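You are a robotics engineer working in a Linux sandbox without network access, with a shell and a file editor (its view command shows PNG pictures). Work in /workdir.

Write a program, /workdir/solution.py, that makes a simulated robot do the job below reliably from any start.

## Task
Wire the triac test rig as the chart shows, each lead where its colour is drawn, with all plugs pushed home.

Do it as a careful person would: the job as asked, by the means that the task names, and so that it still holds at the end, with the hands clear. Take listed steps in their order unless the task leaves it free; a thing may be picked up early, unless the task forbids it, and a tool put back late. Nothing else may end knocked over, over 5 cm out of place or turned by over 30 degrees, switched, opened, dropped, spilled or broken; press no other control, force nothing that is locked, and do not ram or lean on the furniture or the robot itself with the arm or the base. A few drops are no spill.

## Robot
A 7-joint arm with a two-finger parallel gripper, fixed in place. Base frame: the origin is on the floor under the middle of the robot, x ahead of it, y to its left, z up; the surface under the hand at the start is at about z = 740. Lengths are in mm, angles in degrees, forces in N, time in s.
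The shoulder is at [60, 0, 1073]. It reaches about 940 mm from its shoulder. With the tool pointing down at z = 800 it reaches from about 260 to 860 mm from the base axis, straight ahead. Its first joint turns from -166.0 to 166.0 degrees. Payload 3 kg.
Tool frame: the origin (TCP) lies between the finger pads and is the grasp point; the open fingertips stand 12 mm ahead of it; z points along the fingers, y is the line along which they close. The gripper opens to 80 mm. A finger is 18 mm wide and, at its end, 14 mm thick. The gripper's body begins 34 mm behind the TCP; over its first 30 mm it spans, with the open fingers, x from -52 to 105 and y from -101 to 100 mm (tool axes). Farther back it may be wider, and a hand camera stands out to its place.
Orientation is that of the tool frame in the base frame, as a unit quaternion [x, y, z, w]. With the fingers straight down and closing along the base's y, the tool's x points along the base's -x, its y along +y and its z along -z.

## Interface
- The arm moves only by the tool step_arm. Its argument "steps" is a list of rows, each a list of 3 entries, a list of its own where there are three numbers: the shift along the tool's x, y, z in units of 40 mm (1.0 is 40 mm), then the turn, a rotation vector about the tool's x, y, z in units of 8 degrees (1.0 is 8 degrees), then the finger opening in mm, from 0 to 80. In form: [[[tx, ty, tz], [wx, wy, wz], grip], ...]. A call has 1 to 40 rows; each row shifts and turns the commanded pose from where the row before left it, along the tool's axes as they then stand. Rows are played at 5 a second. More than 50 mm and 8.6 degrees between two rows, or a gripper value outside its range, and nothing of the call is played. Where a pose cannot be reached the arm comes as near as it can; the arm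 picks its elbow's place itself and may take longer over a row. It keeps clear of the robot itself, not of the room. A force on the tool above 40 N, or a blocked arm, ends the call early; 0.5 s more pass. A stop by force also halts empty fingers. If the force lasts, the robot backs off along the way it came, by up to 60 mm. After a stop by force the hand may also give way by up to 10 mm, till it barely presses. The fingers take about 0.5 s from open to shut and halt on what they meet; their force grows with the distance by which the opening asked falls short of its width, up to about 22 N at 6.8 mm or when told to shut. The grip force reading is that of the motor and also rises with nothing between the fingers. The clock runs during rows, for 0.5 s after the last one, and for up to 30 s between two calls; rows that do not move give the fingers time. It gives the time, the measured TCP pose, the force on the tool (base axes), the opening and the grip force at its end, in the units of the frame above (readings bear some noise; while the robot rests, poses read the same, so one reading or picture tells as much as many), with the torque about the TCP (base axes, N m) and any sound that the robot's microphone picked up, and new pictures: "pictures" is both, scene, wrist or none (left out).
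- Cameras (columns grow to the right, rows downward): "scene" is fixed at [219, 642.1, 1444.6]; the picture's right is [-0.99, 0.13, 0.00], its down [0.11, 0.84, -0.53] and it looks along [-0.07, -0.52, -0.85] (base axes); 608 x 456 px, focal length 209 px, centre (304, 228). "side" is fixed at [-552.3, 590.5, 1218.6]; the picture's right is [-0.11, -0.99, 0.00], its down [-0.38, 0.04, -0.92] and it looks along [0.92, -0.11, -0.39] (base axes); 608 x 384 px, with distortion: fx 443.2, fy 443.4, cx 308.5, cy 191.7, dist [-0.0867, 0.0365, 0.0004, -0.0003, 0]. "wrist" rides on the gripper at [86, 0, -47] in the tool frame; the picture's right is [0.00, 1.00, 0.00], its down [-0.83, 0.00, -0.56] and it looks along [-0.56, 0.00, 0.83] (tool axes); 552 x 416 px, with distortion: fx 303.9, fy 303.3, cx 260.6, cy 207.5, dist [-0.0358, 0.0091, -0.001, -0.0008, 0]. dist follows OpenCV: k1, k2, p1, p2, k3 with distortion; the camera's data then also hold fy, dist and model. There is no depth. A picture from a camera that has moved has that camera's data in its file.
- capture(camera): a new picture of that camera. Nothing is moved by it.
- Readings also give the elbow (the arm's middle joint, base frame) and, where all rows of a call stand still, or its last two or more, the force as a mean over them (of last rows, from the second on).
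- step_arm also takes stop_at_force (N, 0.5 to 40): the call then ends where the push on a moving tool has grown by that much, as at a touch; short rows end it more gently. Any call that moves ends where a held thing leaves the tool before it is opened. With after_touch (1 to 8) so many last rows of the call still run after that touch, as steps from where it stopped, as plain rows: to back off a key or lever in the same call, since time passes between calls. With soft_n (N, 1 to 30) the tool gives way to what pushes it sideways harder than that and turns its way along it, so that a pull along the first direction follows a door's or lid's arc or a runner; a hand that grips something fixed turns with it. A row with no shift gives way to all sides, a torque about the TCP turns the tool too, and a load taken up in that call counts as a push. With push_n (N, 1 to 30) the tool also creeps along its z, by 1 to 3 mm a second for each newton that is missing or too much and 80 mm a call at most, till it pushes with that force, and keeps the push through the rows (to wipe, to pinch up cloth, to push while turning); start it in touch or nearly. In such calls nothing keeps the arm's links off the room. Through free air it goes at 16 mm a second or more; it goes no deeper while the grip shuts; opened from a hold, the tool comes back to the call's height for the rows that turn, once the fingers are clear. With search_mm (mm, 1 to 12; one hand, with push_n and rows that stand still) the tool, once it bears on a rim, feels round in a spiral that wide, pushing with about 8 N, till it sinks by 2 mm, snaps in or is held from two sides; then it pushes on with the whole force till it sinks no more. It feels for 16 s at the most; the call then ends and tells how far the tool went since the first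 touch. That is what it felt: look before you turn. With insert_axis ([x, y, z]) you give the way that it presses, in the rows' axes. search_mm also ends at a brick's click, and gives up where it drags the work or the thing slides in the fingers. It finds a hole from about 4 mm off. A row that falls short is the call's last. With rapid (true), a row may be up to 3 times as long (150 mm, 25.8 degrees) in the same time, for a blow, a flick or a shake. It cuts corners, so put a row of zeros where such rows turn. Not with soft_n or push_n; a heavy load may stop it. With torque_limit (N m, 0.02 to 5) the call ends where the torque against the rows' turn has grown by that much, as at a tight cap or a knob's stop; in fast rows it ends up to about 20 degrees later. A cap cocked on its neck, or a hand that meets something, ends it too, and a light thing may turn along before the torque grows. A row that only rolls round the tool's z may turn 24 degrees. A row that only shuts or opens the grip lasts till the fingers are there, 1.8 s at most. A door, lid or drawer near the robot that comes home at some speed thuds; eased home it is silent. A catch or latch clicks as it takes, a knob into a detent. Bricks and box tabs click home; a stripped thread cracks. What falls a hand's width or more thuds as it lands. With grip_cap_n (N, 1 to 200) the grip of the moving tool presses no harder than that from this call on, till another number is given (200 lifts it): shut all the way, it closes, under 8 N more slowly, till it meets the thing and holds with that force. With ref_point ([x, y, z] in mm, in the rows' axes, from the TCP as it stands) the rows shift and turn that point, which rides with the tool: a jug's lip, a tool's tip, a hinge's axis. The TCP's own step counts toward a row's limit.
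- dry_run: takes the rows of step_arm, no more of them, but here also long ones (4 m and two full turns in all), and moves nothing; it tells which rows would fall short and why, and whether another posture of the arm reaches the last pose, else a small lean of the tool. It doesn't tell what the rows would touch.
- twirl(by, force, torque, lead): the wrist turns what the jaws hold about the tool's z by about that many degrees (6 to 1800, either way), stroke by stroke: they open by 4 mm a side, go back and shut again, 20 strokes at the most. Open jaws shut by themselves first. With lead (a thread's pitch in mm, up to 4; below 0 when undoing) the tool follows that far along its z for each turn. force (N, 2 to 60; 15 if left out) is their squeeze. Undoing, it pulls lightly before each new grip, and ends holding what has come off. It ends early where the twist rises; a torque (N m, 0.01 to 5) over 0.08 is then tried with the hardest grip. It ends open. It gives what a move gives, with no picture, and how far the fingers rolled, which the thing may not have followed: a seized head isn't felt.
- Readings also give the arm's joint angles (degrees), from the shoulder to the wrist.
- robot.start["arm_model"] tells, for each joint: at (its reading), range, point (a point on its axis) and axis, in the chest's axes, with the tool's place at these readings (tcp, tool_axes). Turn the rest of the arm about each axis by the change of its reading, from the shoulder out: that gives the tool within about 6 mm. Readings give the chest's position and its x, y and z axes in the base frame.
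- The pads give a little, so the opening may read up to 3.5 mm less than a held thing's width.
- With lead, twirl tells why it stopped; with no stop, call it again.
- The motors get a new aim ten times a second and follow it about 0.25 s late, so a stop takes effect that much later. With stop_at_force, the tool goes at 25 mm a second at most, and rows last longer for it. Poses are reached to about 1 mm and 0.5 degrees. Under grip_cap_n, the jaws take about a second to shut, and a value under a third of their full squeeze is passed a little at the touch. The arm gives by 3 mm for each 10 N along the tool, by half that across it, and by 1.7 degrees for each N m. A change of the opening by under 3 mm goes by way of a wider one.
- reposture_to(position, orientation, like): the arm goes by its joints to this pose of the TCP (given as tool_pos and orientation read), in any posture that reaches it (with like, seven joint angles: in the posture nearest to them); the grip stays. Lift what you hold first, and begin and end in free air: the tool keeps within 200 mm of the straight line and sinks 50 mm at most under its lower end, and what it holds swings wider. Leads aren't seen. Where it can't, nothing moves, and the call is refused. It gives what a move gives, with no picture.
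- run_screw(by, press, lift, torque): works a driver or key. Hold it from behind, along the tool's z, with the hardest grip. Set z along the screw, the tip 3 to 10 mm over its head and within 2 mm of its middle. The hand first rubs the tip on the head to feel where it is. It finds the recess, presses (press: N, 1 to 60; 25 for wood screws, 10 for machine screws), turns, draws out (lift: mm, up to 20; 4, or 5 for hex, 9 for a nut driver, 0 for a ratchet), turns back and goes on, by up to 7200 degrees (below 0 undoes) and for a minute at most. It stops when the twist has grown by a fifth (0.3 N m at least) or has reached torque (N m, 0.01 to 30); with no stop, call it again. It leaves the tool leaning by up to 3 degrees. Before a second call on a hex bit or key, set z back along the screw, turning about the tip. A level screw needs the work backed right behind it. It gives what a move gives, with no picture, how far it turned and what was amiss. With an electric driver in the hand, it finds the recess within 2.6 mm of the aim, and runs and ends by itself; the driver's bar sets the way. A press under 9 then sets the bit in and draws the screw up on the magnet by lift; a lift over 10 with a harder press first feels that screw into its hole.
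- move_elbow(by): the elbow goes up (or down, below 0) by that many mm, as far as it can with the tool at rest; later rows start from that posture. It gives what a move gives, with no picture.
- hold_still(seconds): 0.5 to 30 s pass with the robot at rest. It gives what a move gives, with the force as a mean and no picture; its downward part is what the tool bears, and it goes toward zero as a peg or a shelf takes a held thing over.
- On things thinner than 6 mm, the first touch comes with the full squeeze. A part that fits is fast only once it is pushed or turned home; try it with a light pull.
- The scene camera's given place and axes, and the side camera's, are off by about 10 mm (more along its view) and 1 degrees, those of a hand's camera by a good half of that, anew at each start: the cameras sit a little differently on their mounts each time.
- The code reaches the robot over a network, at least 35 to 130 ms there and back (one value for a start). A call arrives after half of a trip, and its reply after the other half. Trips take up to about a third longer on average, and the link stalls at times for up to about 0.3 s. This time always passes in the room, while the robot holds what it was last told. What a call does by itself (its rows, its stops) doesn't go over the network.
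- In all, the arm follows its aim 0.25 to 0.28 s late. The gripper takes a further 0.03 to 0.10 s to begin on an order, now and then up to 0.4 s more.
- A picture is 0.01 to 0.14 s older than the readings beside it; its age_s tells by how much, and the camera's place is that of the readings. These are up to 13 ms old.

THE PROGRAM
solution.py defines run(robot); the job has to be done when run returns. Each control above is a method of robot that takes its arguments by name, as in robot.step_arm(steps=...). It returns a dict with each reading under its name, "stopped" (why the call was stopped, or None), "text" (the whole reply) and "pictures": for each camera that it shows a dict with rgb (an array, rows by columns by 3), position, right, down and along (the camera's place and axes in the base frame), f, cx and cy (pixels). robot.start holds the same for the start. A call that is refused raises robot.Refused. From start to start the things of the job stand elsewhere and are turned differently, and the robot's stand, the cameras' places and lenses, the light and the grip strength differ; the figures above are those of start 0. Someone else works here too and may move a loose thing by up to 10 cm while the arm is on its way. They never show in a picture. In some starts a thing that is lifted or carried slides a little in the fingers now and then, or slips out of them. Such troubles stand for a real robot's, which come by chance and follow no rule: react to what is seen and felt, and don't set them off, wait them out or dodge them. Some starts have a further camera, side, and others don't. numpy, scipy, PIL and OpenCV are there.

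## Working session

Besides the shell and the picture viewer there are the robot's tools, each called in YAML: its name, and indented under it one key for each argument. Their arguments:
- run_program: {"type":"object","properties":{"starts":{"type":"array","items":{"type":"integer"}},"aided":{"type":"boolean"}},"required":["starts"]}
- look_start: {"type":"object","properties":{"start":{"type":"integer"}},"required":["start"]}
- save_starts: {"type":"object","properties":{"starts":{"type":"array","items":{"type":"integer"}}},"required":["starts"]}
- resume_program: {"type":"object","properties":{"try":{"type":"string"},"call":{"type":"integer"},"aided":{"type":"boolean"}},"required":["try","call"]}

Start 0 reads:
time: 0.0
tool_pos: [415.5, 257.9, 1083.0]
orientation: [0.0, 1.0, 0.0, 0.0]
ft_force: [-0.7, -0.1, -0.6]
ft_torque: [0.03, -0.01, 0.05]
opening: 79.9
grip_force: 0.1
joint angles: [34.9, -19.2, 1.0, 137.4, 0.4, 61.8, 35.6]
elbow: [39.2, -14.2, 1399.6]
chest position: [-0.1, -0.0, 1072.9]
chest axes: [[1.0, 0.0, 0.0], [0.0, 1.0, 0.0], [0.0, 0.0, 1.0]]
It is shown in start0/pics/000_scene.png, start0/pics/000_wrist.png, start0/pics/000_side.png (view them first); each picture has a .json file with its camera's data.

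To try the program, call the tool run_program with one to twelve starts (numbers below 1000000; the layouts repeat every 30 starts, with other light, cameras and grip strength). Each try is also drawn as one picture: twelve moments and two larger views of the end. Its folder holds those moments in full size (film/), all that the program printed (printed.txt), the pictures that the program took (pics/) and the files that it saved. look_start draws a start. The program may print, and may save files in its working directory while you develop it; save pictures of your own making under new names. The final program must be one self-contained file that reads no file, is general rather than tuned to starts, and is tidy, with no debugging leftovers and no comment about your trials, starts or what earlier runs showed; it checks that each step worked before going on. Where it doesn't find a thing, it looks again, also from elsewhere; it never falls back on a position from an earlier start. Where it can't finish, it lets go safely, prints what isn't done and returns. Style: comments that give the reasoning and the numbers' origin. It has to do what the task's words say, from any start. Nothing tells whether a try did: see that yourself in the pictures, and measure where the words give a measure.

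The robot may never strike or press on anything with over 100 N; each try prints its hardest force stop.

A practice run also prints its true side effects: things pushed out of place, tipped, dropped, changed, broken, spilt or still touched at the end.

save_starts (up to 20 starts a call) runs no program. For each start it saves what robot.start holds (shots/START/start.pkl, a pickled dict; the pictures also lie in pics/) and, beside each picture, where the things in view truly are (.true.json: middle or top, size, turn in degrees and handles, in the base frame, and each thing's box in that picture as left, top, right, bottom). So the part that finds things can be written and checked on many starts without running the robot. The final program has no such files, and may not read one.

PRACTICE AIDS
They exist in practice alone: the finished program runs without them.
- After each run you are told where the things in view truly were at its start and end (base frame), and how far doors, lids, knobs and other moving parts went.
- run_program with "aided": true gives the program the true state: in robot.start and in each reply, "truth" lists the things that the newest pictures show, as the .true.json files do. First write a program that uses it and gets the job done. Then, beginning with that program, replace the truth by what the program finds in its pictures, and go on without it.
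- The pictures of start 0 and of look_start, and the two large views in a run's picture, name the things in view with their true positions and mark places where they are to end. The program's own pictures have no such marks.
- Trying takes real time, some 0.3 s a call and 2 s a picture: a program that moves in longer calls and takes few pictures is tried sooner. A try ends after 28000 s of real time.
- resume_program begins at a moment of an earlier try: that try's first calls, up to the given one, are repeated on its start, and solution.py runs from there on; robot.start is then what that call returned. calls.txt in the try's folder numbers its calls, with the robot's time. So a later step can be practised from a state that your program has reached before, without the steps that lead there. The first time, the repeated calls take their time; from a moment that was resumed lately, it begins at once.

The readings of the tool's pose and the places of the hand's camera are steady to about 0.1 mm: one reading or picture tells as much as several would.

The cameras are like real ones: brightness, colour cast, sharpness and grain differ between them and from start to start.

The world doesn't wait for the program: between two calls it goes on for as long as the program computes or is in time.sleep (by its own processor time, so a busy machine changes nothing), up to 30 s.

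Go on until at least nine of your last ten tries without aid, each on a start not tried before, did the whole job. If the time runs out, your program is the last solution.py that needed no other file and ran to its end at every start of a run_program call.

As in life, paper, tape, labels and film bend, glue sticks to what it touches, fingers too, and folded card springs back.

```bash
cd /workdir; ls -laR . | head -60; nproc; free -g; python3 -c "import cv2, scipy, numpy; print(cv2.__version__, scipy.__version__, numpy.__version__)"
```

```text
.:
total 16
drwxr-xr-x  4 agent agent 4096 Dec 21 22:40 .
drwxr-xr-x 22 root  root  4096 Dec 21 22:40 ..
drwxr-xr-x  2 agent agent 4096 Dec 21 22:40 pics
drwxr-xr-x  3 agent agent 4096 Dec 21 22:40 start0

./pics:
total 8
drwxr-xr-x 2 agent agent 4096 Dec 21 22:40 .
drwxr-xr-x 4 agent agent 4096 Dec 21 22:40 ..

./start0:
total 12
drwxr-xr-x 3 agent agent 4096 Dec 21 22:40 .
drwxr-xr-x 4 agent agent 4096 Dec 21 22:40 ..
drwxr-xr-x 2 agent agent 4096 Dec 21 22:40 pics

./start0/pics:
total 1084
drwxr-xr-x 2 agent agent   4096 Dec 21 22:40 .
drwxr-xr-x 3 agent agent   4096 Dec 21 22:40 ..
-rw-r--r-- 1 agent agent    196 Jan  1  1970 000_scene.json
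-rw-r--r-- 1 agent agent 436957 Jan  1  1970 000_scene.png
-rw-r--r-- 1 agent agent    277 Jan  1  1970 000_side.json
-rw-r--r-- 1 agent agent 339468 Jan  1  1970 000_side.png
-rw-r--r-- 1 agent agent    272 Jan  1  1970 000_wrist.json
-rw-r--r-- 1 agent agent 307722 Jan  1  1970 000_wrist.png
2
               total        used        free      shared  buff/cache   available
Mem:               3           0           3           0           0           3
Swap:              0           0           0
4.12.0 1.16.1 2.3.5
```

View /workdir/start0/pics/000_scene.png

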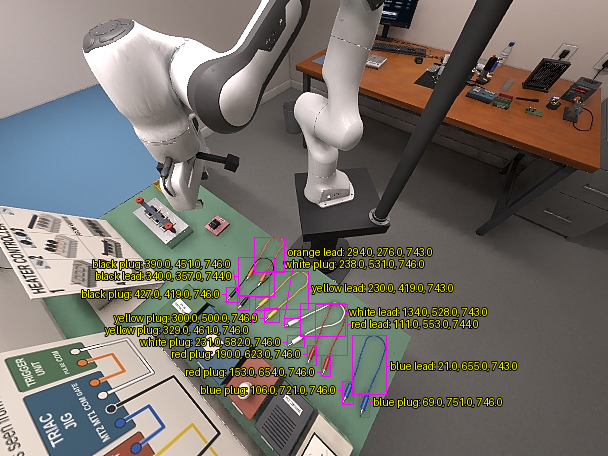

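View /workdir/start0/pics/000_wrist.png

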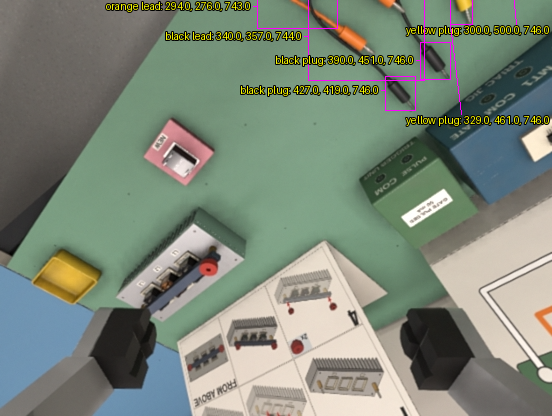

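View /workdir/start0/pics/000_side.png

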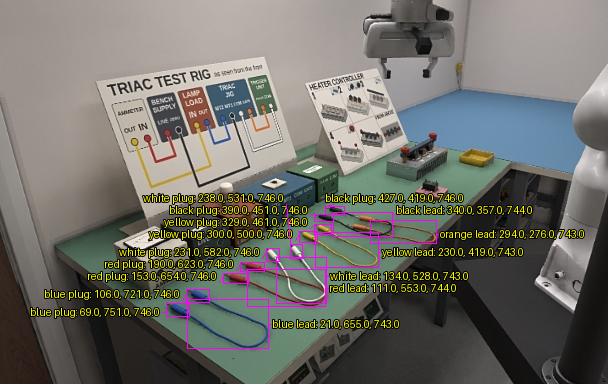

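save_starts:
  starts: [0,1,2,3,4,5,6,7,8,9,10,11,12,13,14,15,16,17,18,19]

```text
shots/0: start.pkl, pics/000_scene.true.json, pics/000_wrist.true.json, pics/000_side.true.json
shots/1: start.pkl, pics/000_scene.true.json, pics/000_wrist.true.json, pics/000_side.true.json
shots/2: start.pkl, pics/000_scene.true.json, pics/000_wrist.true.json, pics/000_side.true.json
shots/3: start.pkl, pics/000_scene.true.json, pics/000_wrist.true.json, pics/000_side.true.json
shots/4: start.pkl, pics/000_scene.true.json, pics/000_wrist.true.json, pics/000_side.true.json
shots/5: start.pkl, pics/000_scene.true.json, pics/000_wrist.true.json, pics/000_side.true.json
shots/6: start.pkl, pics/000_scene.true.json, pics/000_wrist.true.json, pics/000_side.true.json
shots/7: start.pkl, pics/000_scene.true.json, pics/000_wrist.true.json, pics/000_side.true.json
shots/8: start.pkl, pics/000_scene.true.json, pics/000_wrist.true.json, pics/000_side.true.json
shots/9: start.pkl, pics/000_scene.true.json, pics/000_wrist.true.json, pics/000_side.true.json
shots/10: start.pkl, pics/000_scene.true.json, pics/000_wrist.true.json, pics/000_side.true.json
shots/11: start.pkl, pics/000_scene.true.json, pics/000_wrist.true.json, pics/000_side.true.json
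shots/12: start.pkl, pics/000_scene.true.json, pics/000_wrist.true.json, pics/000_side.true.json
shots/13: start.pkl, pics/000_scene.true.json, pics/000_wrist.true.json, pics/000_side.true.json
shots/14: start.pkl, pics/000_scene.true.json, pics/000_wrist.true.json, pics/000_side.true.json
shots/15: start.pkl, pics/000_scene.true.json, pics/000_wrist.true.json, pics/000_side.true.json
shots/16: start.pkl, pics/000_scene.true.json, pics/000_wrist.true.json, pics/000_side.true.json
shots/17: start.pkl, pics/000_scene.true.json, pics/000_wrist.true.json, pics/000_side.true.json
shots/18: start.pkl, pics/000_scene.true.json, pics/000_wrist.true.json, pics/000_side.true.json
shots/19: start.pkl, pics/000_scene.true.json, pics/000_wrist.true.json, pics/000_side.true.json
```

```bash
cd /workdir; cat start0/pics/*.json; ls shots shots/0 shots/0/pics; cat shots/0/pics/*side*.true.json
```

```text
{"position": [219.0, 642.1, 1444.6], "right": [-0.9916, 0.1291, 0.0], "down": [0.1097, 0.8423, -0.5277], "along": [-0.0681, -0.5233, -0.8494], "f": 208.8, "cx": 304.0, "cy": 228.0, "age_s": 0.094}{"position": [-552.3, 590.5, 1218.6], "right": [-0.1149, -0.9934, 0.0], "down": [-0.3842, 0.0444, -0.9222], "along": [0.9161, -0.1059, -0.3867], "f": 443.2, "cx": 308.5, "cy": 191.7, "fy": 443.4, "dist": [-0.0867, 0.0365, 0.0004, -0.0003, 0], "model": "radial", "age_s": 0.081}{"position": [330.5, 256.8, 1131.1], "right": [0.0011, 1.0, -0.0003], "down": [0.8279, -0.0007, 0.5609], "along": [0.5609, -0.001, -0.8279], "f": 303.9, "cx": 260.6, "cy": 207.5, "fy": 303.3, "dist": [-0.0358, 0.0091, -0.001, -0.0008, 0], "model": "radial", "age_s": 0.03}shots:
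0
1
10
11
12
13
14
15
16
17
18
19
2
3
4
5
6
7
8
9

shots/0:
pics
start.pkl

shots/0/pics:
000_scene.json
000_scene.png
000_scene.true.json
000_side.json
000_side.png
000_side.true.json
000_wrist.json
000_wrist.png
000_wrist.true.json
{"time_s": 0.0, "things": [{"name": "red lead", "centre": [111.0, 553.0, 744.0], "corners": [[60.0, 514.0, 742.0], [94.0, 492.0, 742.0], [176.0, 602.0, 747.0], [139.0, 632.0, 746.0]], "top_z": 747.0, "box": [247, 269, 325, 306]}, {"name": "red plug", "centre": [153.0, 654.0, 746.0], "size": [12.0, 12.0, 56.0], "yaw": -33.0, "tilt": 90, "foot_top_z": [740.0, 752.0], "box": [223, 273, 248, 283]}, {"name": "red plug", "centre": [190.0, 623.0, 746.0], "size": [12.0, 12.0, 56.0], "yaw": -34.0, "tilt": 89, "foot_top_z": [740.0, 753.0], "box": [240, 262, 264, 271]}, {"name": "yellow lead", "centre": [230.0, 419.0, 743.0], "corners": [[189.0, 369.0, 742.0], [308.0, 446.0, 746.0], [279.0, 485.0, 746.0], [169.0, 399.0, 742.0]], "top_z": 746.0, "box": [315, 232, 378, 267]}, {"name": "yellow plug", "centre": [300.0, 500.0, 746.0], "size": [12.0, 12.0, 56.0], "yaw": -54.0, "tilt": 90, "foot_top_z": [740.0, 752.0], "box": [299, 231, 317, 242]}, {"name": "yellow plug", "centre": [329.0, 461.0, 746.0], "size": [12.0, 12.0, 56.0], "yaw": -54.0, "tilt": 90, "foot_top_z": [740.0, 752.0], "box": [314, 224, 331, 234]}, {"name": "blue lead", "centre": [21.0, 655.0, 743.0], "corners": [[-32.0, 622.0, 742.0], [1.0, 597.0, 742.0], [90.0, 701.0, 746.0], [53.0, 731.0, 746.0]], "top_z": 746.0, "box": [187, 299, 268, 348]}, {"name": "blue plug", "centre": [69.0, 751.0, 746.0], "size": [12.0, 12.0, 56.0], "yaw": -40.0, "tilt": 90, "foot_top_z": [740.0, 752.0], "box": [166, 303, 189, 316]}, {"name": "blue plug", "centre": [106.0, 721.0, 746.0], "size": [12.0, 12.0, 56.0],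 "yaw": -40.0, "tilt": 90, "foot_top_z": [740.0, 752.0], "box": [186, 289, 209, 302]}, {"name": "black lead", "centre": [340.0, 357.0, 744.0], "corners": [[286.0, 336.0, 745.0], [330.0, 300.0, 748.0], [409.0, 400.0, 746.0], [373.0, 431.0, 746.0]], "top_z": 748.0, "box": [333, 212, 392, 236]}, {"name": "black plug", "centre": [390.0, 451.0, 746.0], "size": [12.0, 12.0, 56.0], "yaw": -41.0, "tilt": 90, "foot_top_z": [740.0, 752.0], "box": [314, 214, 333, 221]}, {"name": "black plug", "centre": [427.0, 419.0, 746.0], "size": [12.0, 12.0, 56.0], "yaw": -41.0, "tilt": 90, "foot_top_z": [740.0, 753.0], "box": [325, 206, 344, 214]}, {"name": "white lead", "centre": [134.0, 528.0, 743.0], "corners": [[81.0, 494.0, 745.0], [213.0, 524.0, 746.0], [207.0, 572.0, 746.0], [70.0, 527.0, 743.0]], "top_z": 746.0, "box": [276, 257, 326, 303]}, {"name": "white plug", "centre": [231.0, 582.0, 746.0], "size": [12.0, 12.0, 56.0], "yaw": -68.0, "tilt": 90, "foot_top_z": [739.0, 753.0], "box": [266, 248, 279, 261]}, {"name": "white plug", "centre": [238.0, 531.0, 746.0], "size": [12.0, 12.0, 56.0], "yaw": -72.0, "tilt": 90, "foot_top_z": [739.0, 753.0], "box": [290, 244, 302, 258]}, {"name": "orange lead", "centre": [294.0, 276.0, 743.0], "corners": [[246.0, 234.0, 742.0], [276.0, 214.0, 742.0], [355.0, 332.0, 746.0], [313.0, 357.0, 746.0]], "top_z": 746.0, "box": [370, 220, 436, 243]}]}
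```

save_starts:
  starts: [20,21,22,23,24,25,26,27,28,29]

```text
shots/20: start.pkl, pics/000_scene.true.json, pics/000_wrist.true.json, pics/000_side.true.json
shots/21: start.pkl, pics/000_scene.true.json, pics/000_wrist.true.json, pics/000_side.true.json
shots/22: start.pkl, pics/000_scene.true.json, pics/000_wrist.true.json, pics/000_side.true.json
shots/23: start.pkl, pics/000_scene.true.json, pics/000_wrist.true.json, pics/000_side.true.json
shots/24: start.pkl, pics/000_scene.true.json, pics/000_wrist.true.json, pics/000_side.true.json
shots/25: start.pkl, pics/000_scene.true.json, pics/000_wrist.true.json, pics/000_side.true.json
shots/26: start.pkl, pics/000_scene.true.json, pics/000_wrist.true.json, pics/000_side.true.json
shots/27: start.pkl, pics/000_scene.true.json, pics/000_wrist.true.json, pics/000_side.true.json
shots/28: start.pkl, pics/000_scene.true.json, pics/000_wrist.true.json, pics/000_side.true.json
shots/29: start.pkl, pics/000_scene.true.json, pics/000_wrist.true.json, pics/000_side.true.json
```

```bash
cd /workdir; python3 -c "
import pickle, numpy as np
s=pickle.load(open('shots/0/start.pkl','rb'))
for k,v in s.items():
    if k=='pictures':
        for c,p in v.items(): print(c,{a:(b if a!='rgb' else b.shape) for a,b in p.items()})
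    else: print(k,v)
"
mkdir -p v; python3 -c "
import cv2, numpy as np
for c in ['side','scene']:
    im=cv2.imread(f'shots/0/pics/000_{c}.png')
    cv2.imwrite(f'v/{c}0.png',cv2.resize(im,None,fx=2.5,fy=2.5,interpolation=cv2.INTER_CUBIC))
"
```

```text
stopped None
text time: 0.0
tool_pos: [415.5, 257.9, 1083.0]
orientation: [0.0, 1.0, 0.0, 0.0]
ft_force: [-0.7, -0.1, -0.6]
ft_torque: [0.03, -0.01, 0.05]
opening: 79.9
grip_force: 0.1
joint angles: [34.9, -19.2, 1.0, 137.4, 0.4, 61.8, 35.6]
elbow: [39.2, -14.2, 1399.6]
chest position: [-0.1, -0.0, 1072.9]
chest axes: [[1.0, 0.0, 0.0], [0.0, 1.0, 0.0], [0.0, 0.0, 1.0]]
time 0.0
tool_pos [415.5, 257.9, 1083.0]
orientation [0.0, 1.0, 0.0, 0.0]
ft_force [-0.7, -0.1, -0.6]
ft_torque [0.03, -0.01, 0.05]
opening 79.9
grip_force 0.1
joint angles [34.9, -19.2, 1.0, 137.4, 0.4, 61.8, 35.6]
elbow [39.2, -14.2, 1399.6]
chest position [-0.1, -0.0, 1072.9]
chest axes [[1.0, 0.0, 0.0], [0.0, 1.0, 0.0], [0.0, 0.0, 1.0]]
scene {'position': array([ 219. ,  642.1, 1444.6]), 'right': array([-0.9916,  0.1291,  0.    ]), 'down': array([ 0.1097,  0.8423, -0.5277]), 'along': array([-0.0681, -0.5233, -0.8494]), 'f': 208.8, 'cx': 304.0, 'cy': 228.0, 'age_s': 0.094, 'rgb': (456, 608, 3)}
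wrist {'position': array([ 330.5,  256.8, 1131.1]), 'right': array([ 1.1e-03,  1.0e+00, -3.0e-04]), 'down': array([ 8.279e-01, -7.000e-04,  5.609e-01]), 'along': array([ 0.5609, -0.001 , -0.8279]), 'f': 303.9, 'cx': 260.6, 'cy': 207.5, 'fy': 303.3, 'dist': array([-0.0358,  0.0091, -0.001 , -0.0008,  0.    ]), 'model': 'radial', 'age_s': 0.03, 'rgb': (416, 552, 3)}
side {'position': array([-552.3,  590.5, 1218.6]), 'right': array([-0.1149, -0.9934,  0.    ]), 'down': array([-0.3842,  0.0444, -0.9222]), 'along': array([ 0.9161, -0.1059, -0.3867]), 'f': 443.2, 'cx': 308.5, 'cy': 191.7, 'fy': 443.4, 'dist': array([-0.0867,  0.0365,  0.0004, -0.0003,  0.    ]), 'model': 'radial', 'age_s': 0.081, 'rgb': (384, 608, 3)}
arm_model {'at': [34.88, -19.22, 0.99, 137.39, 0.37, 61.83, 35.64], 'range': [[-164.0, 164.0], [-99.0, 99.0], [-164.0, 164.0], [6.0, 174.0], [-164.0, 164.0], [-33.0, 179.0], [-209.0, 119.0]], 'point': [[60.0, 0.0, 0.0], [60.0, 0.0, 0.0], [-25.3, -59.5, 298.4], [37.7, -13.8, 325.5], [344.2, 206.6, 217.0], [344.2, 206.6, 217.0], [415.7, 257.9, 110.0]], 'axis': [[0.0, 0.0, 1.0], [-0.5719, 0.8203, 0.0], [-0.2701, -0.1883, 0.9442], [-0.5852, 0.8108, -0.0057], [0.7164, 0.5138, -0.472], [-0.5828, 0.8126, 0.0], [0.0, 0.0, -1.0]], 'slides': [False, False, False, False, False, False, False], 'tcp': [415.7, 257.9, 10.0], 'tool_axes': [[-1.0, -0.0001, 0.0], [-0.0001, 1.0, 0.0], [0.0, 0.0, -1.0]]}
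```

View /workdir/v/side0.png

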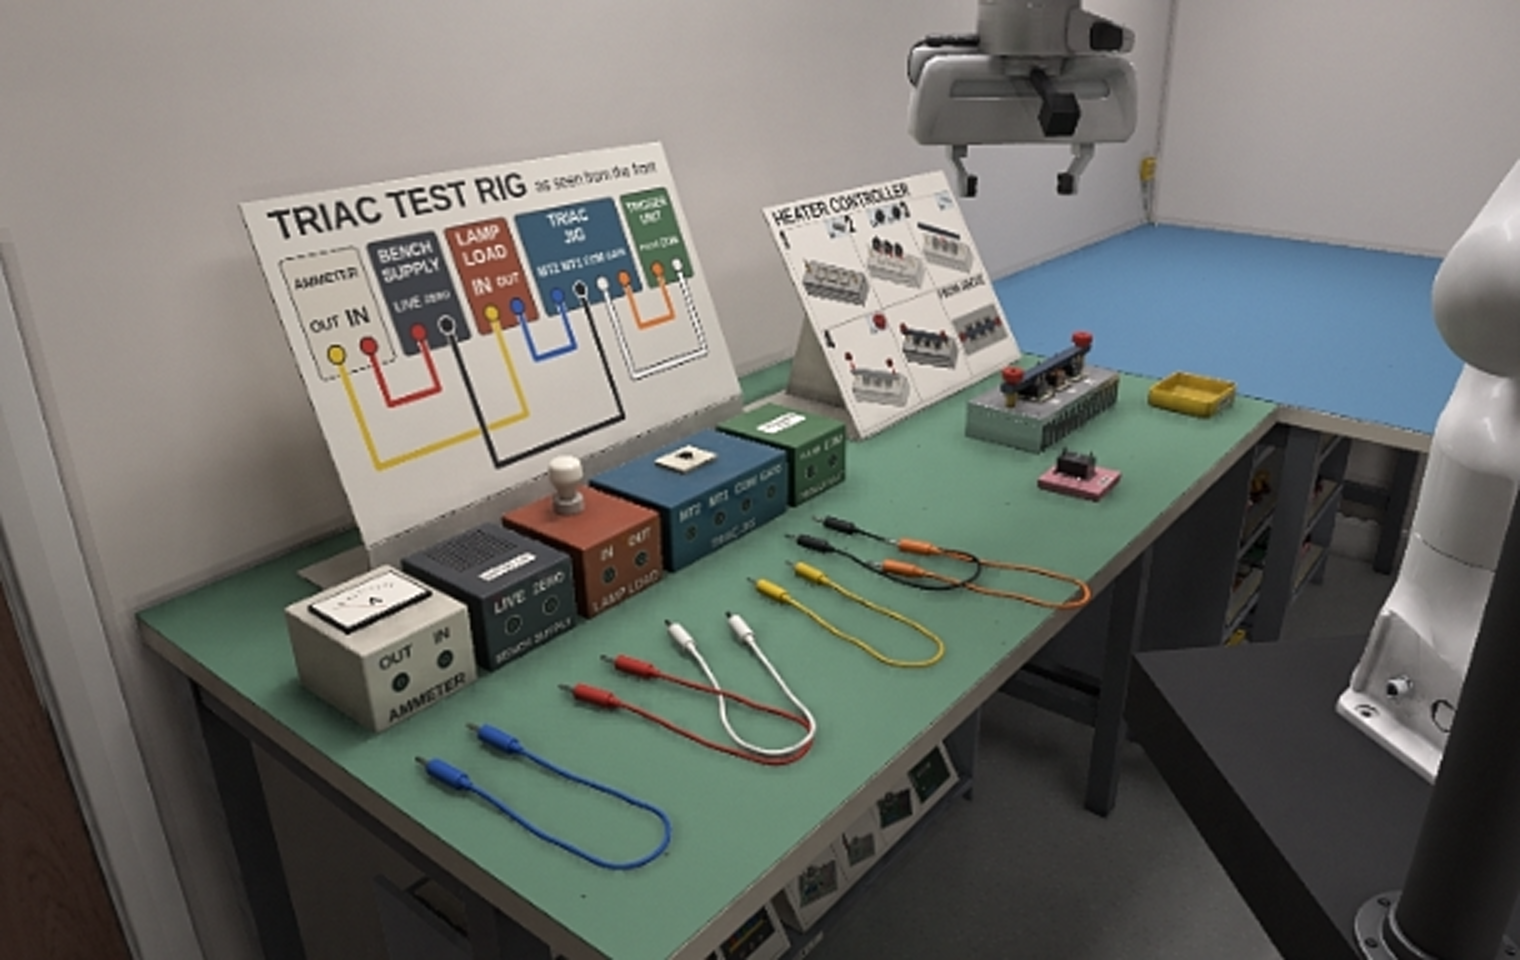

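View /workdir/v/scene0.png

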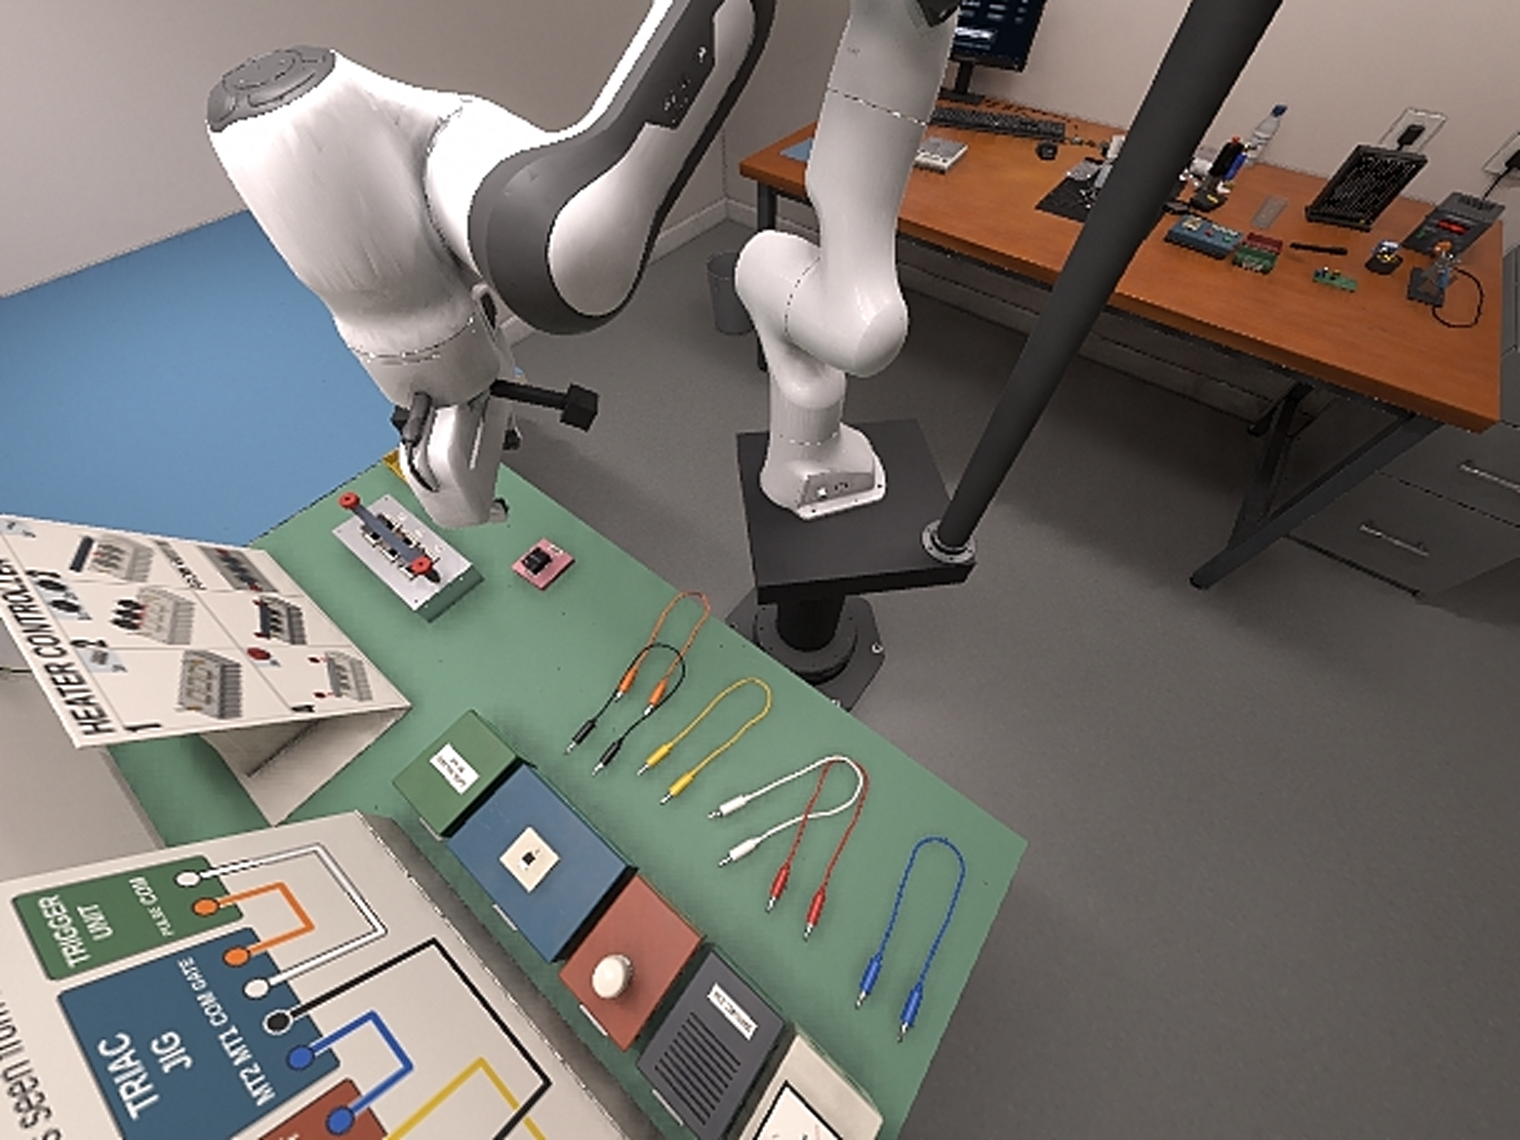

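```bash
cd /workdir; ls shots/*/pics/*side.png | wc -l; python3 -c "
import cv2, numpy as np, os
for c in ['side','scene']:
  for k in range(0,30,6):
    ims=[]
    for i in range(k,k+6):
        p=f'shots/{i}/pics/000_{c}.png'
        im=cv2.imread(p) if os.path.exists(p) else np.zeros((384,608,3),np.uint8)
        im=cv2.resize(im,None,fx=1.25,fy=1.25,interpolation=cv2.INTER_CUBIC)
        cv2.putText(im,str(i),(10,30),0,1,(0,255,255),2)
        ims.append(im)
    H=max(i.shape[0] for i in ims);W=max(i.shape[1] for i in ims)
    ims=[cv2.copyMakeBorder(i,0,H-i.shape[0],0,W-i.shape[1],0) for i in ims]
    cv2.imwrite(f'v/{c}_m{k}.png',np.vstack([np.hstack(ims[j:j+2]) for j in (0,2,4)]))
"
```

```text
30
```

View /workdir/v/side_m0.png

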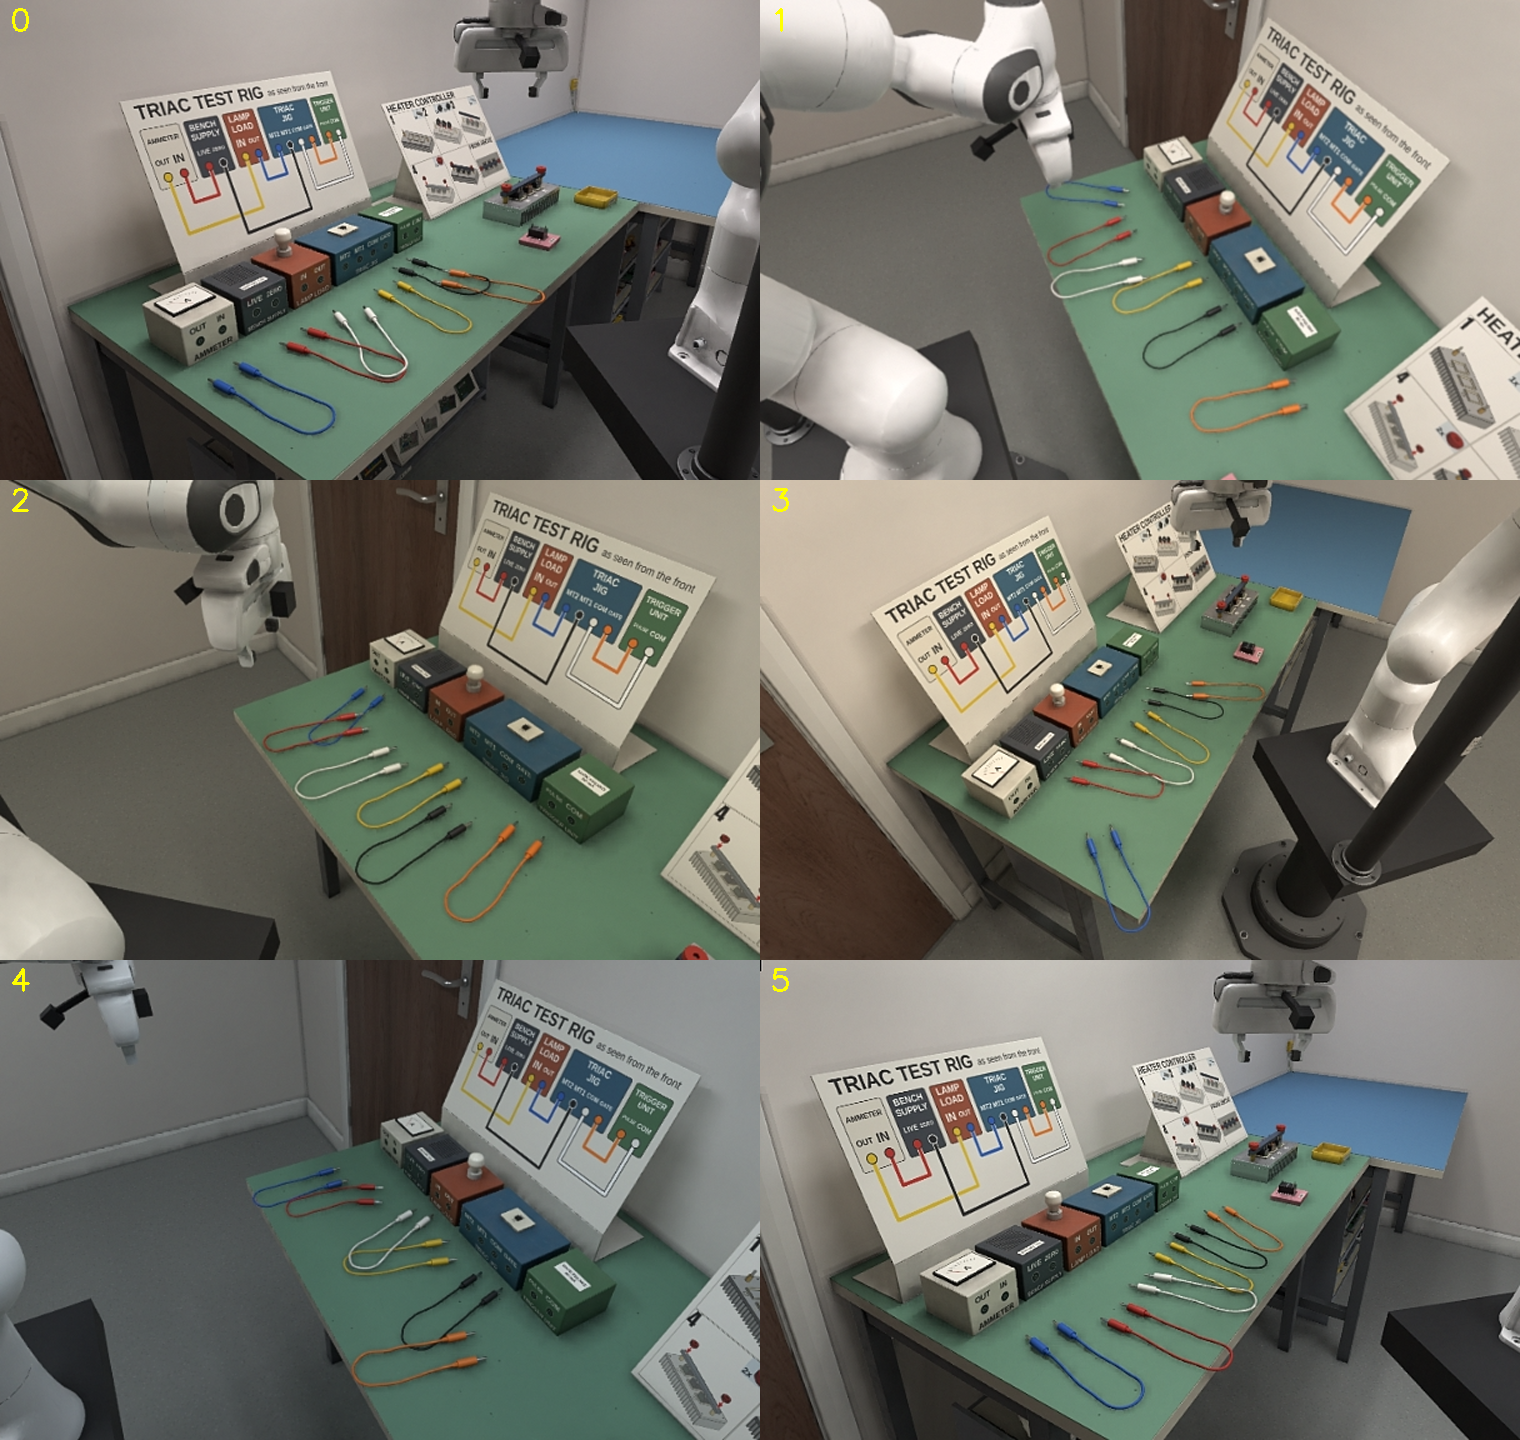

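View /workdir/v/scene_m0.png

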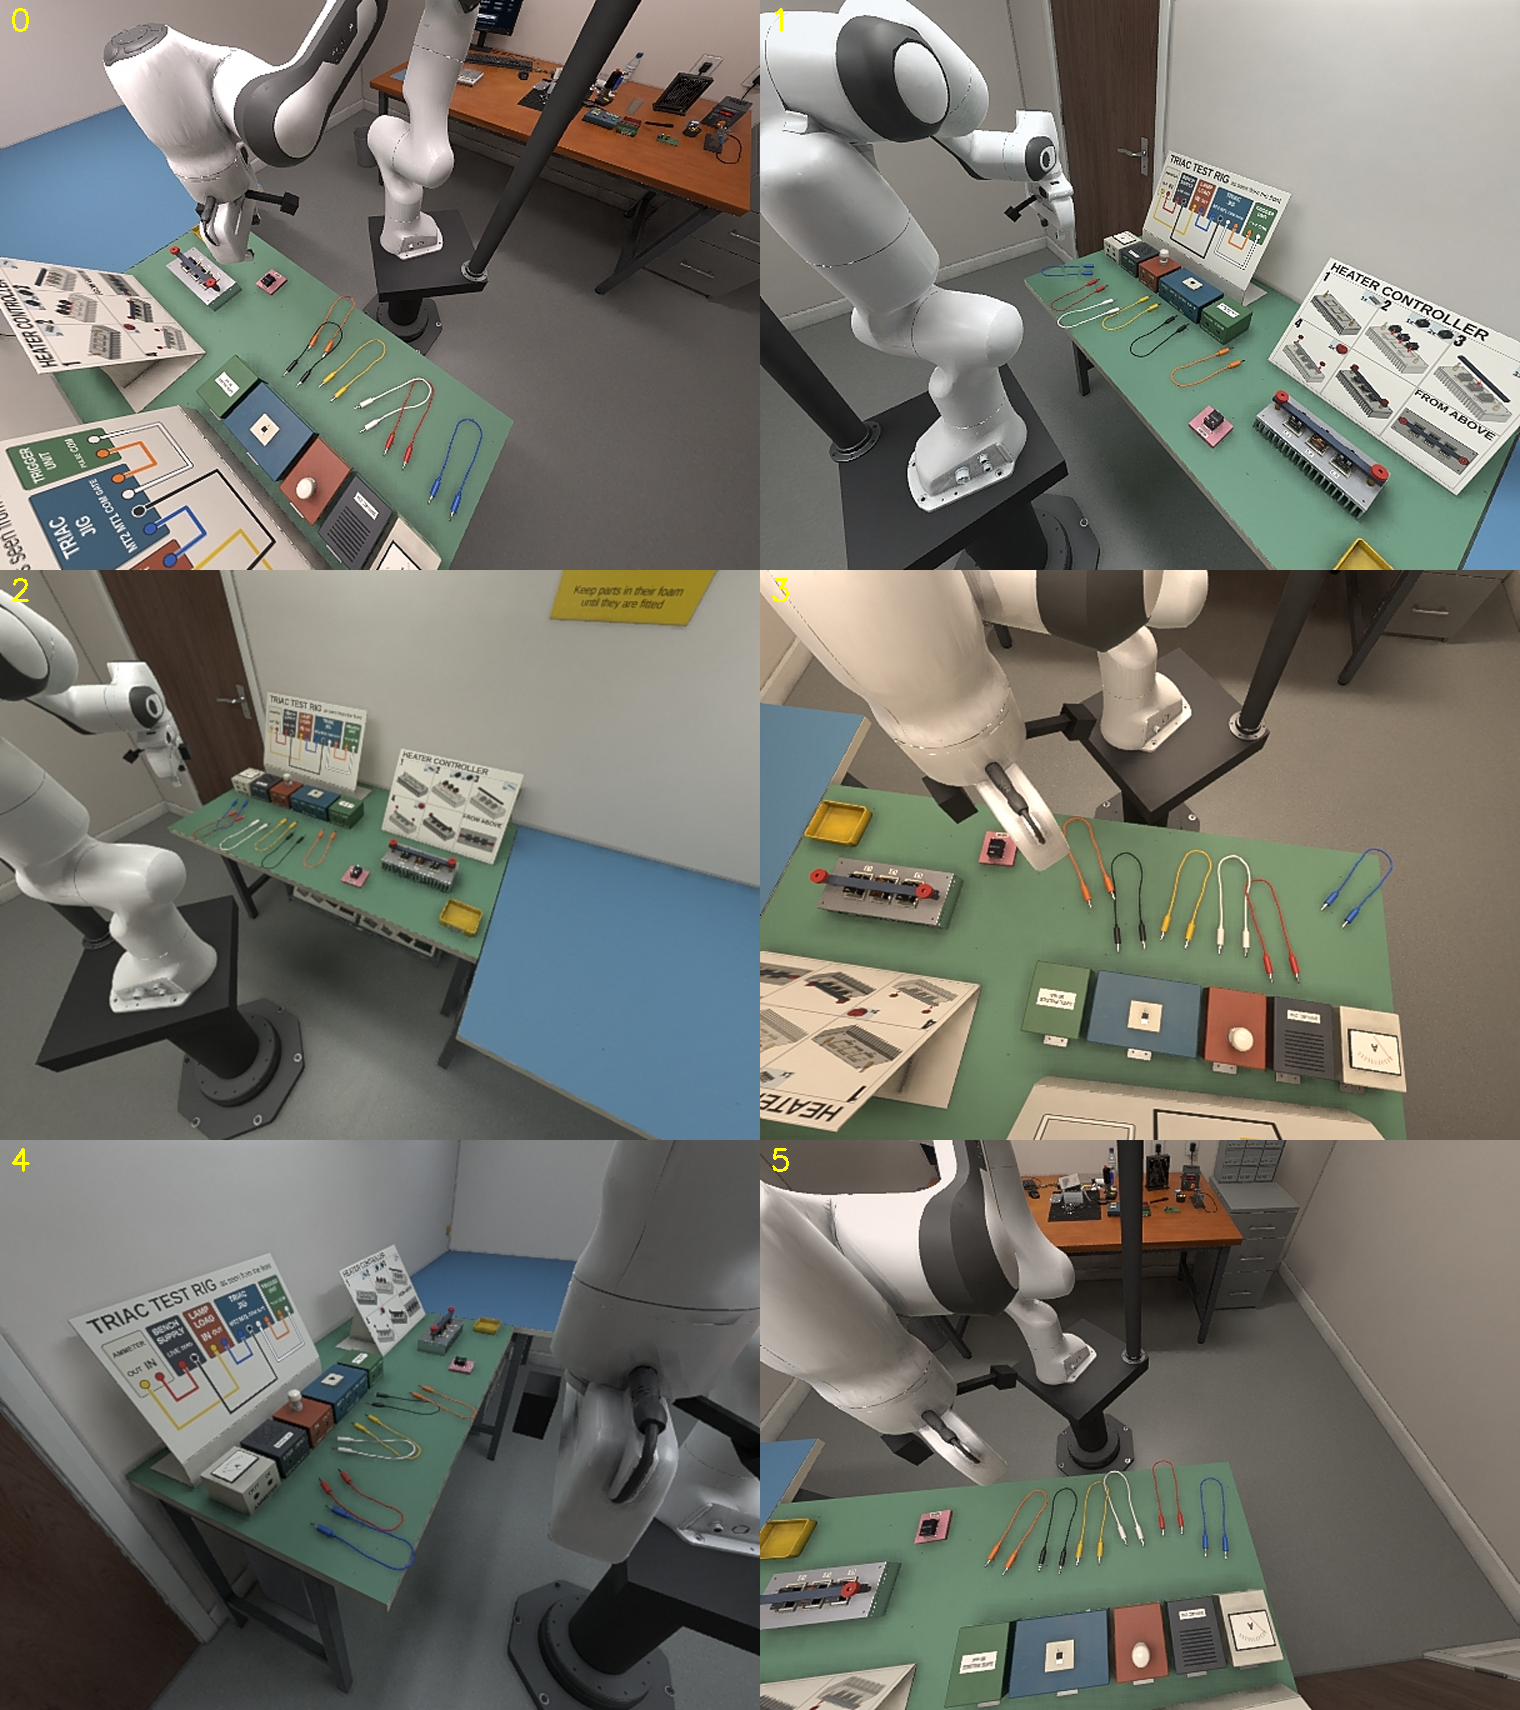

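```bash
cd /workdir; python3 -c "
import cv2, numpy as np, os, json
# crop the work area out of whichever camera shows it biggest
for k in range(6,30,12):
    ims=[]
    for i in range(k,k+12):
        im=cv2.imread(f'shots/{i}/pics/000_side.png')
        im=cv2.resize(im,(608,384))
        cv2.putText(im,str(i),(10,30),0,1,(0,255,255),2)
        ims.append(im)
    cv2.imwrite(f'v/side_n{k}.png',np.vstack([np.hstack(ims[j:j+3]) for j in (0,3,6,9)]))
import pickle
for i in range(30):
    s=pickle.load(open(f'shots/{i}/start.pkl','rb'))
    w=s['pictures']['wrist']
    print(i,s['tool_pos'],s['orientation'],s['joint angles'],s['chest position'],list(s['pictures']),w['rgb'].shape,w['f'],np.round(w['position']-np.array(s['tool_pos']),1), w['along'])
"
```

```text
0 [415.5, 257.9, 1083.0] [0.0, 1.0, 0.0, 0.0] [34.9, -19.2, 1.0, 137.4, 0.4, 61.8, 35.6] [-0.1, -0.0, 1072.9] ['scene', 'wrist', 'side'] (416, 552, 3) 303.9 [-85.   -1.1  48.1] [ 0.5609 -0.001  -0.8279]
1 [386.7, 295.8, 1016.3] [0.0, 1.0, 0.0, 0.0] [41.0, -14.3, 1.2, 143.1, 0.4, 51.2, 41.9] [0.1, 0.0, 1073.1] ['scene', 'wrist', 'side'] (416, 552, 3) 303.9 [-87.1  -0.4  48.2] [ 5.626e-01  7.000e-04 -8.267e-01]
2 [95.1, 461.2, 1030.5] [0.0, 1.0, 0.0, 0.0] [69.1, -12.2, 16.2, 138.1, 4.2, 53.7, 82.4] [-0.1, 0.1, 1073.1] ['scene', 'wrist', 'side'] (416, 552, 3) 303.9 [-84.7  -0.2  48.2] [ 0.5614  0.     -0.8275]
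3 [404.0, 269.0, 1106.0] [0.0, 1.0, 0.0, 0.0] [37.3, -20.8, 0.7, 135.4, 0.3, 65.4, 37.8] [0.0, 0.0, 1073.0] ['scene', 'wrist', 'side'] (416, 552, 3) 303.9 [-85.5   0.9  47.9] [ 5.626e-01  2.000e-04 -8.267e-01]
4 [343.7, 405.9, 1084.0] [0.0, 1.0, 0.0, 0.0] [54.7, -9.5, 0.3, 127.4, 0.1, 62.0, 55.0] [0.1, 0.2, 1073.0] ['scene', 'wrist', 'side'] (416, 552, 3) 303.9 [-85.1   0.   48. ] [ 0.5625 -0.0013 -0.8268]
5 [408.3, 344.5, 1100.3] [0.0, 1.0, 0.0, 0.0] [43.9, -11.1, 0.8, 126.8, 0.2, 64.4, 44.6] [0.0, 0.1, 1073.0] ['scene', 'wrist', 'side'] (416, 552, 3) 303.9 [-85.6   1.3  48.4] [ 5.633e-01  7.000e-04 -8.262e-01]
6 [208.8, 358.4, 1041.2] [0.0, 1.0, 0.0, 0.0] [65.5, -26.1, 1.8, 149.9, 1.0, 56.2, 66.6] [-0.3, 0.0, 1073.0] ['scene', 'wrist', 'side'] (416, 552, 3) 303.9 [-86.9  -0.2  48.1] [ 0.5617 -0.0015 -0.8273]
7 [-7.8, 484.7, 1018.7] [0.0, 1.0, 0.0, 0.0] [48.7, -9.5, 48.4, 134.0, 8.9, 52.7, 91.3] [-0.2, 0.1, 1072.9] ['scene', 'wrist', 'side'] (416, 552, 3) 303.9 [-84.8  -1.1  48. ] [ 5.613e-01  3.000e-04 -8.276e-01]
8 [243.2, 493.8, 1042.4] [0.0, 1.0, 0.0, 0.0] [68.6, -1.8, 1.0, 125.1, 0.0, 56.7, 69.6] [-0.1, 0.1, 1072.9] ['scene', 'wrist', 'side'] (416, 552, 3) 303.9 [-86.    1.   48.1] [ 5.634e-01 -4.000e-04 -8.262e-01]
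9 [208.1, 506.4, 1054.8] [0.0, 1.0, 0.0, 0.0] [73.6, -2.4, 0.1, 123.9, 0.0, 58.5, 73.7] [-0.1, 0.2, 1073.1] ['scene', 'wrist', 'side'] (416, 552, 3) 303.9 [-85.3   1.1  48.2] [ 0.562  -0.001  -0.8272]
10 [-56.2, 374.1, 1092.3] [0.0, 1.0, 0.0, 0.0] [84.3, -30.6, 20.7, 143.7, 11.4, 65.6, 97.5] [0.1, -0.0, 1073.1] ['scene', 'wrist', 'side'] (416, 552, 3) 303.9 [-84.4   0.9  48.5] [ 5.608e-01  4.000e-04 -8.280e-01]
11 [-53.6, 446.3, 1021.9] [0.0, 1.0, 0.0, 0.0] [57.5, -16.2, 45.6, 138.8, 14.3, 53.5, 93.3] [0.1, -0.0, 1073.0] ['scene', 'wrist', 'side'] (416, 552, 3) 303.9 [-87.4   0.4  47.2] [ 0.5615 -0.0011 -0.8274]
12 [430.2, 84.3, 1115.4] [0.0, 1.0, 0.0, 0.0] [11.4, -31.8, 1.2, 143.1, 0.7, 68.7, 12.2] [0.0, 0.1, 1073.1] ['scene', 'wrist', 'side'] (416, 552, 3) 303.9 [-87.1  -0.7  48.3] [ 5.631e-01 -2.000e-04 -8.263e-01]
13 [307.5, 371.8, 1008.9] [0.0, 1.0, 0.0, 0.0] [55.7, -12.6, 0.6, 142.6, 0.2, 50.0, 56.2] [0.1, -0.0, 1072.9] ['scene', 'wrist', 'side'] (416, 552, 3) 303.9 [-85.2  -0.9  48.5] [ 5.624e-01  4.000e-04 -8.268e-01]
14 [-163.0, 457.0, 1117.8] [-0.001, 1.0, 0.0, 0.0] [15.6, -68.4, 66.8, 115.9, 60.1, 99.7, 72.5] [0.2, -0.2, 1073.0] ['scene', 'wrist', 'side'] (416, 552, 3) 303.9 [-86.3  -0.8  48.2] [ 5.635e-01  7.000e-04 -8.261e-01]
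15 [516.5, 30.6, 1063.0] [0.0, 1.0, 0.0, 0.0] [2.3, -14.9, 1.5, 136.2, 0.5, 58.6, 3.5] [0.1, -0.0, 1073.1] ['scene', 'wrist', 'side'] (416, 552, 3) 303.9 [-84.7   0.4  48.2] [ 0.5637 -0.0012 -0.826 ]
16 [134.9, 465.6, 1008.9] [0.0, 1.0, 0.0, 0.0] [76.7, -8.4, 4.1, 138.1, 0.8, 50.3, 80.3] [0.1, -0.1, 1073.1] ['scene', 'wrist', 'side'] (416, 552, 3) 303.9 [-86.6   1.   48.3] [ 5.615e-01 -3.000e-04 -8.274e-01]
17 [69.6, 520.6, 1061.7] [0.0, 1.0, 0.0, 0.0] [74.0, -4.1, 14.7, 124.7, 1.2, 59.3, 88.0] [-0.3, -0.1, 1073.0] ['scene', 'wrist', 'side'] (416, 552, 3) 303.9 [-84.4   0.4  48.5] [ 5.622e-01  5.000e-04 -8.270e-01]
18 [-82.4, 398.7, 1079.2] [0.0, 1.0, 0.0, 0.0] [90.0, -23.1, 18.3, 140.3, 8.0, 62.0, 103.1] [0.1, 0.1, 1073.0] ['scene', 'wrist', 'side'] (416, 552, 3) 303.9 [-85.1  -0.8  48.3] [ 0.5629 -0.0012 -0.8265]
19 [384.1, 334.2, 1108.2] [0.0, 1.0, 0.0, 0.0] [44.1, -15.7, 1.6, 130.2, 0.5, 65.5, 45.5] [-0.1, -0.0, 1072.9] ['scene', 'wrist', 'side'] (416, 552, 3) 303.9 [-86.4  -0.6  48.3] [ 0.5628  0.001  -0.8265]
20 [26.8, 405.8, 1081.6] [0.0, 1.0, 0.0, 0.0] [64.8, -28.3, 27.3, 142.4, 14.1, 63.8, 83.0] [-0.1, -0.0, 1072.9] ['scene', 'wrist', 'side'] (416, 552, 3) 303.9 [-87.1  -0.9  48.3] [ 5.627e-01 -5.000e-04 -8.267e-01]
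21 [162.1, 351.1, 1087.7] [0.0, 1.0, 0.0, 0.0] [72.9, -33.4, 0.8, 148.4, 0.5, 65.0, 73.3] [0.0, 0.1, 1073.0] ['scene', 'wrist', 'side'] (416, 552, 3) 303.9 [-85.1  -0.8  48.2] [ 0.5634  0.0011 -0.8262]
22 [7.7, 409.3, 1055.8] [0.0, 1.0, 0.0, 0.0] [59.3, -27.8, 35.8, 144.0, 18.3, 60.4, 82.5] [-0.2, 0.1, 1073.0] ['scene', 'wrist', 'side'] (416, 552, 3) 303.9 [-84.7  -1.3  48.3] [ 5.605e-01  6.000e-04 -8.281e-01]
23 [371.9, 170.0, 1029.5] [0.0, 1.0, 0.0, 0.0] [28.0, -31.8, 0.6, 156.1, 0.4, 55.7, 28.3] [-0.1, 0.0, 1072.9] ['scene', 'wrist', 'side'] (416, 552, 3) 303.9 [-85.8  -1.1  48.3] [ 0.5618  0.0009 -0.8273]
24 [331.8, 448.5, 1061.4] [0.0, 1.0, 0.0, 0.0] [57.3, -3.3, 1.5, 124.0, 0.1, 59.3, 58.7] [-0.0, -0.1, 1073.0] ['scene', 'wrist', 'side'] (416, 552, 3) 303.9 [-85.4   1.2  48.2] [ 5.624e-01 -3.000e-04 -8.268e-01]
25 [506.2, 196.3, 1078.9] [0.0, 1.0, 0.0, 0.0] [23.3, -10.6, 0.4, 129.4, 0.1, 61.2, 23.7] [-0.1, 0.0, 1073.2] ['scene', 'wrist', 'side'] (416, 552, 3) 303.9 [-84.8  -1.1  48.4] [ 0.5631  0.0012 -0.8265]
26 [142.8, 400.9, 1028.2] [0.0, 1.0, 0.0, 0.0] [78.1, -21.0, 0.3, 147.5, 0.1, 53.4, 78.3] [0.0, -0.0, 1073.1] ['scene', 'wrist', 'side'] (416, 552, 3) 303.9 [-85.    0.5  47.7] [ 5.612e-01  2.000e-04 -8.277e-01]
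27 [337.9, 381.3, 1106.5] [0.0, 1.0, 0.0, 0.0] [53.8, -14.5, 0.1, 129.3, 0.0, 65.2, 53.9] [0.1, -0.1, 1072.8] ['scene', 'wrist', 'side'] (416, 552, 3) 303.9 [-85.7   1.   48.2] [ 0.5606 -0.001  -0.8281]
28 [197.3, 500.6, 1115.1] [0.0, 1.0, 0.0, 0.0] [73.7, -6.6, 0.9, 119.7, 0.1, 66.9, 74.6] [0.1, -0.1, 1072.9] ['scene', 'wrist', 'side'] (416, 552, 3) 303.9 [-85.4   1.3  48.2] [ 0.562   0.0009 -0.8271]
29 [241.2, 490.8, 1047.6] [0.0, 1.0, 0.0, 0.0] [69.3, -2.7, 0.4, 125.4, 0.0, 57.3, 69.7] [0.0, 0.2, 1073.1] ['scene', 'wrist', 'side'] (416, 552, 3) 303.9 [-84.7   1.   48.4] [ 5.610e-01 -8.000e-04 -8.278e-01]
```

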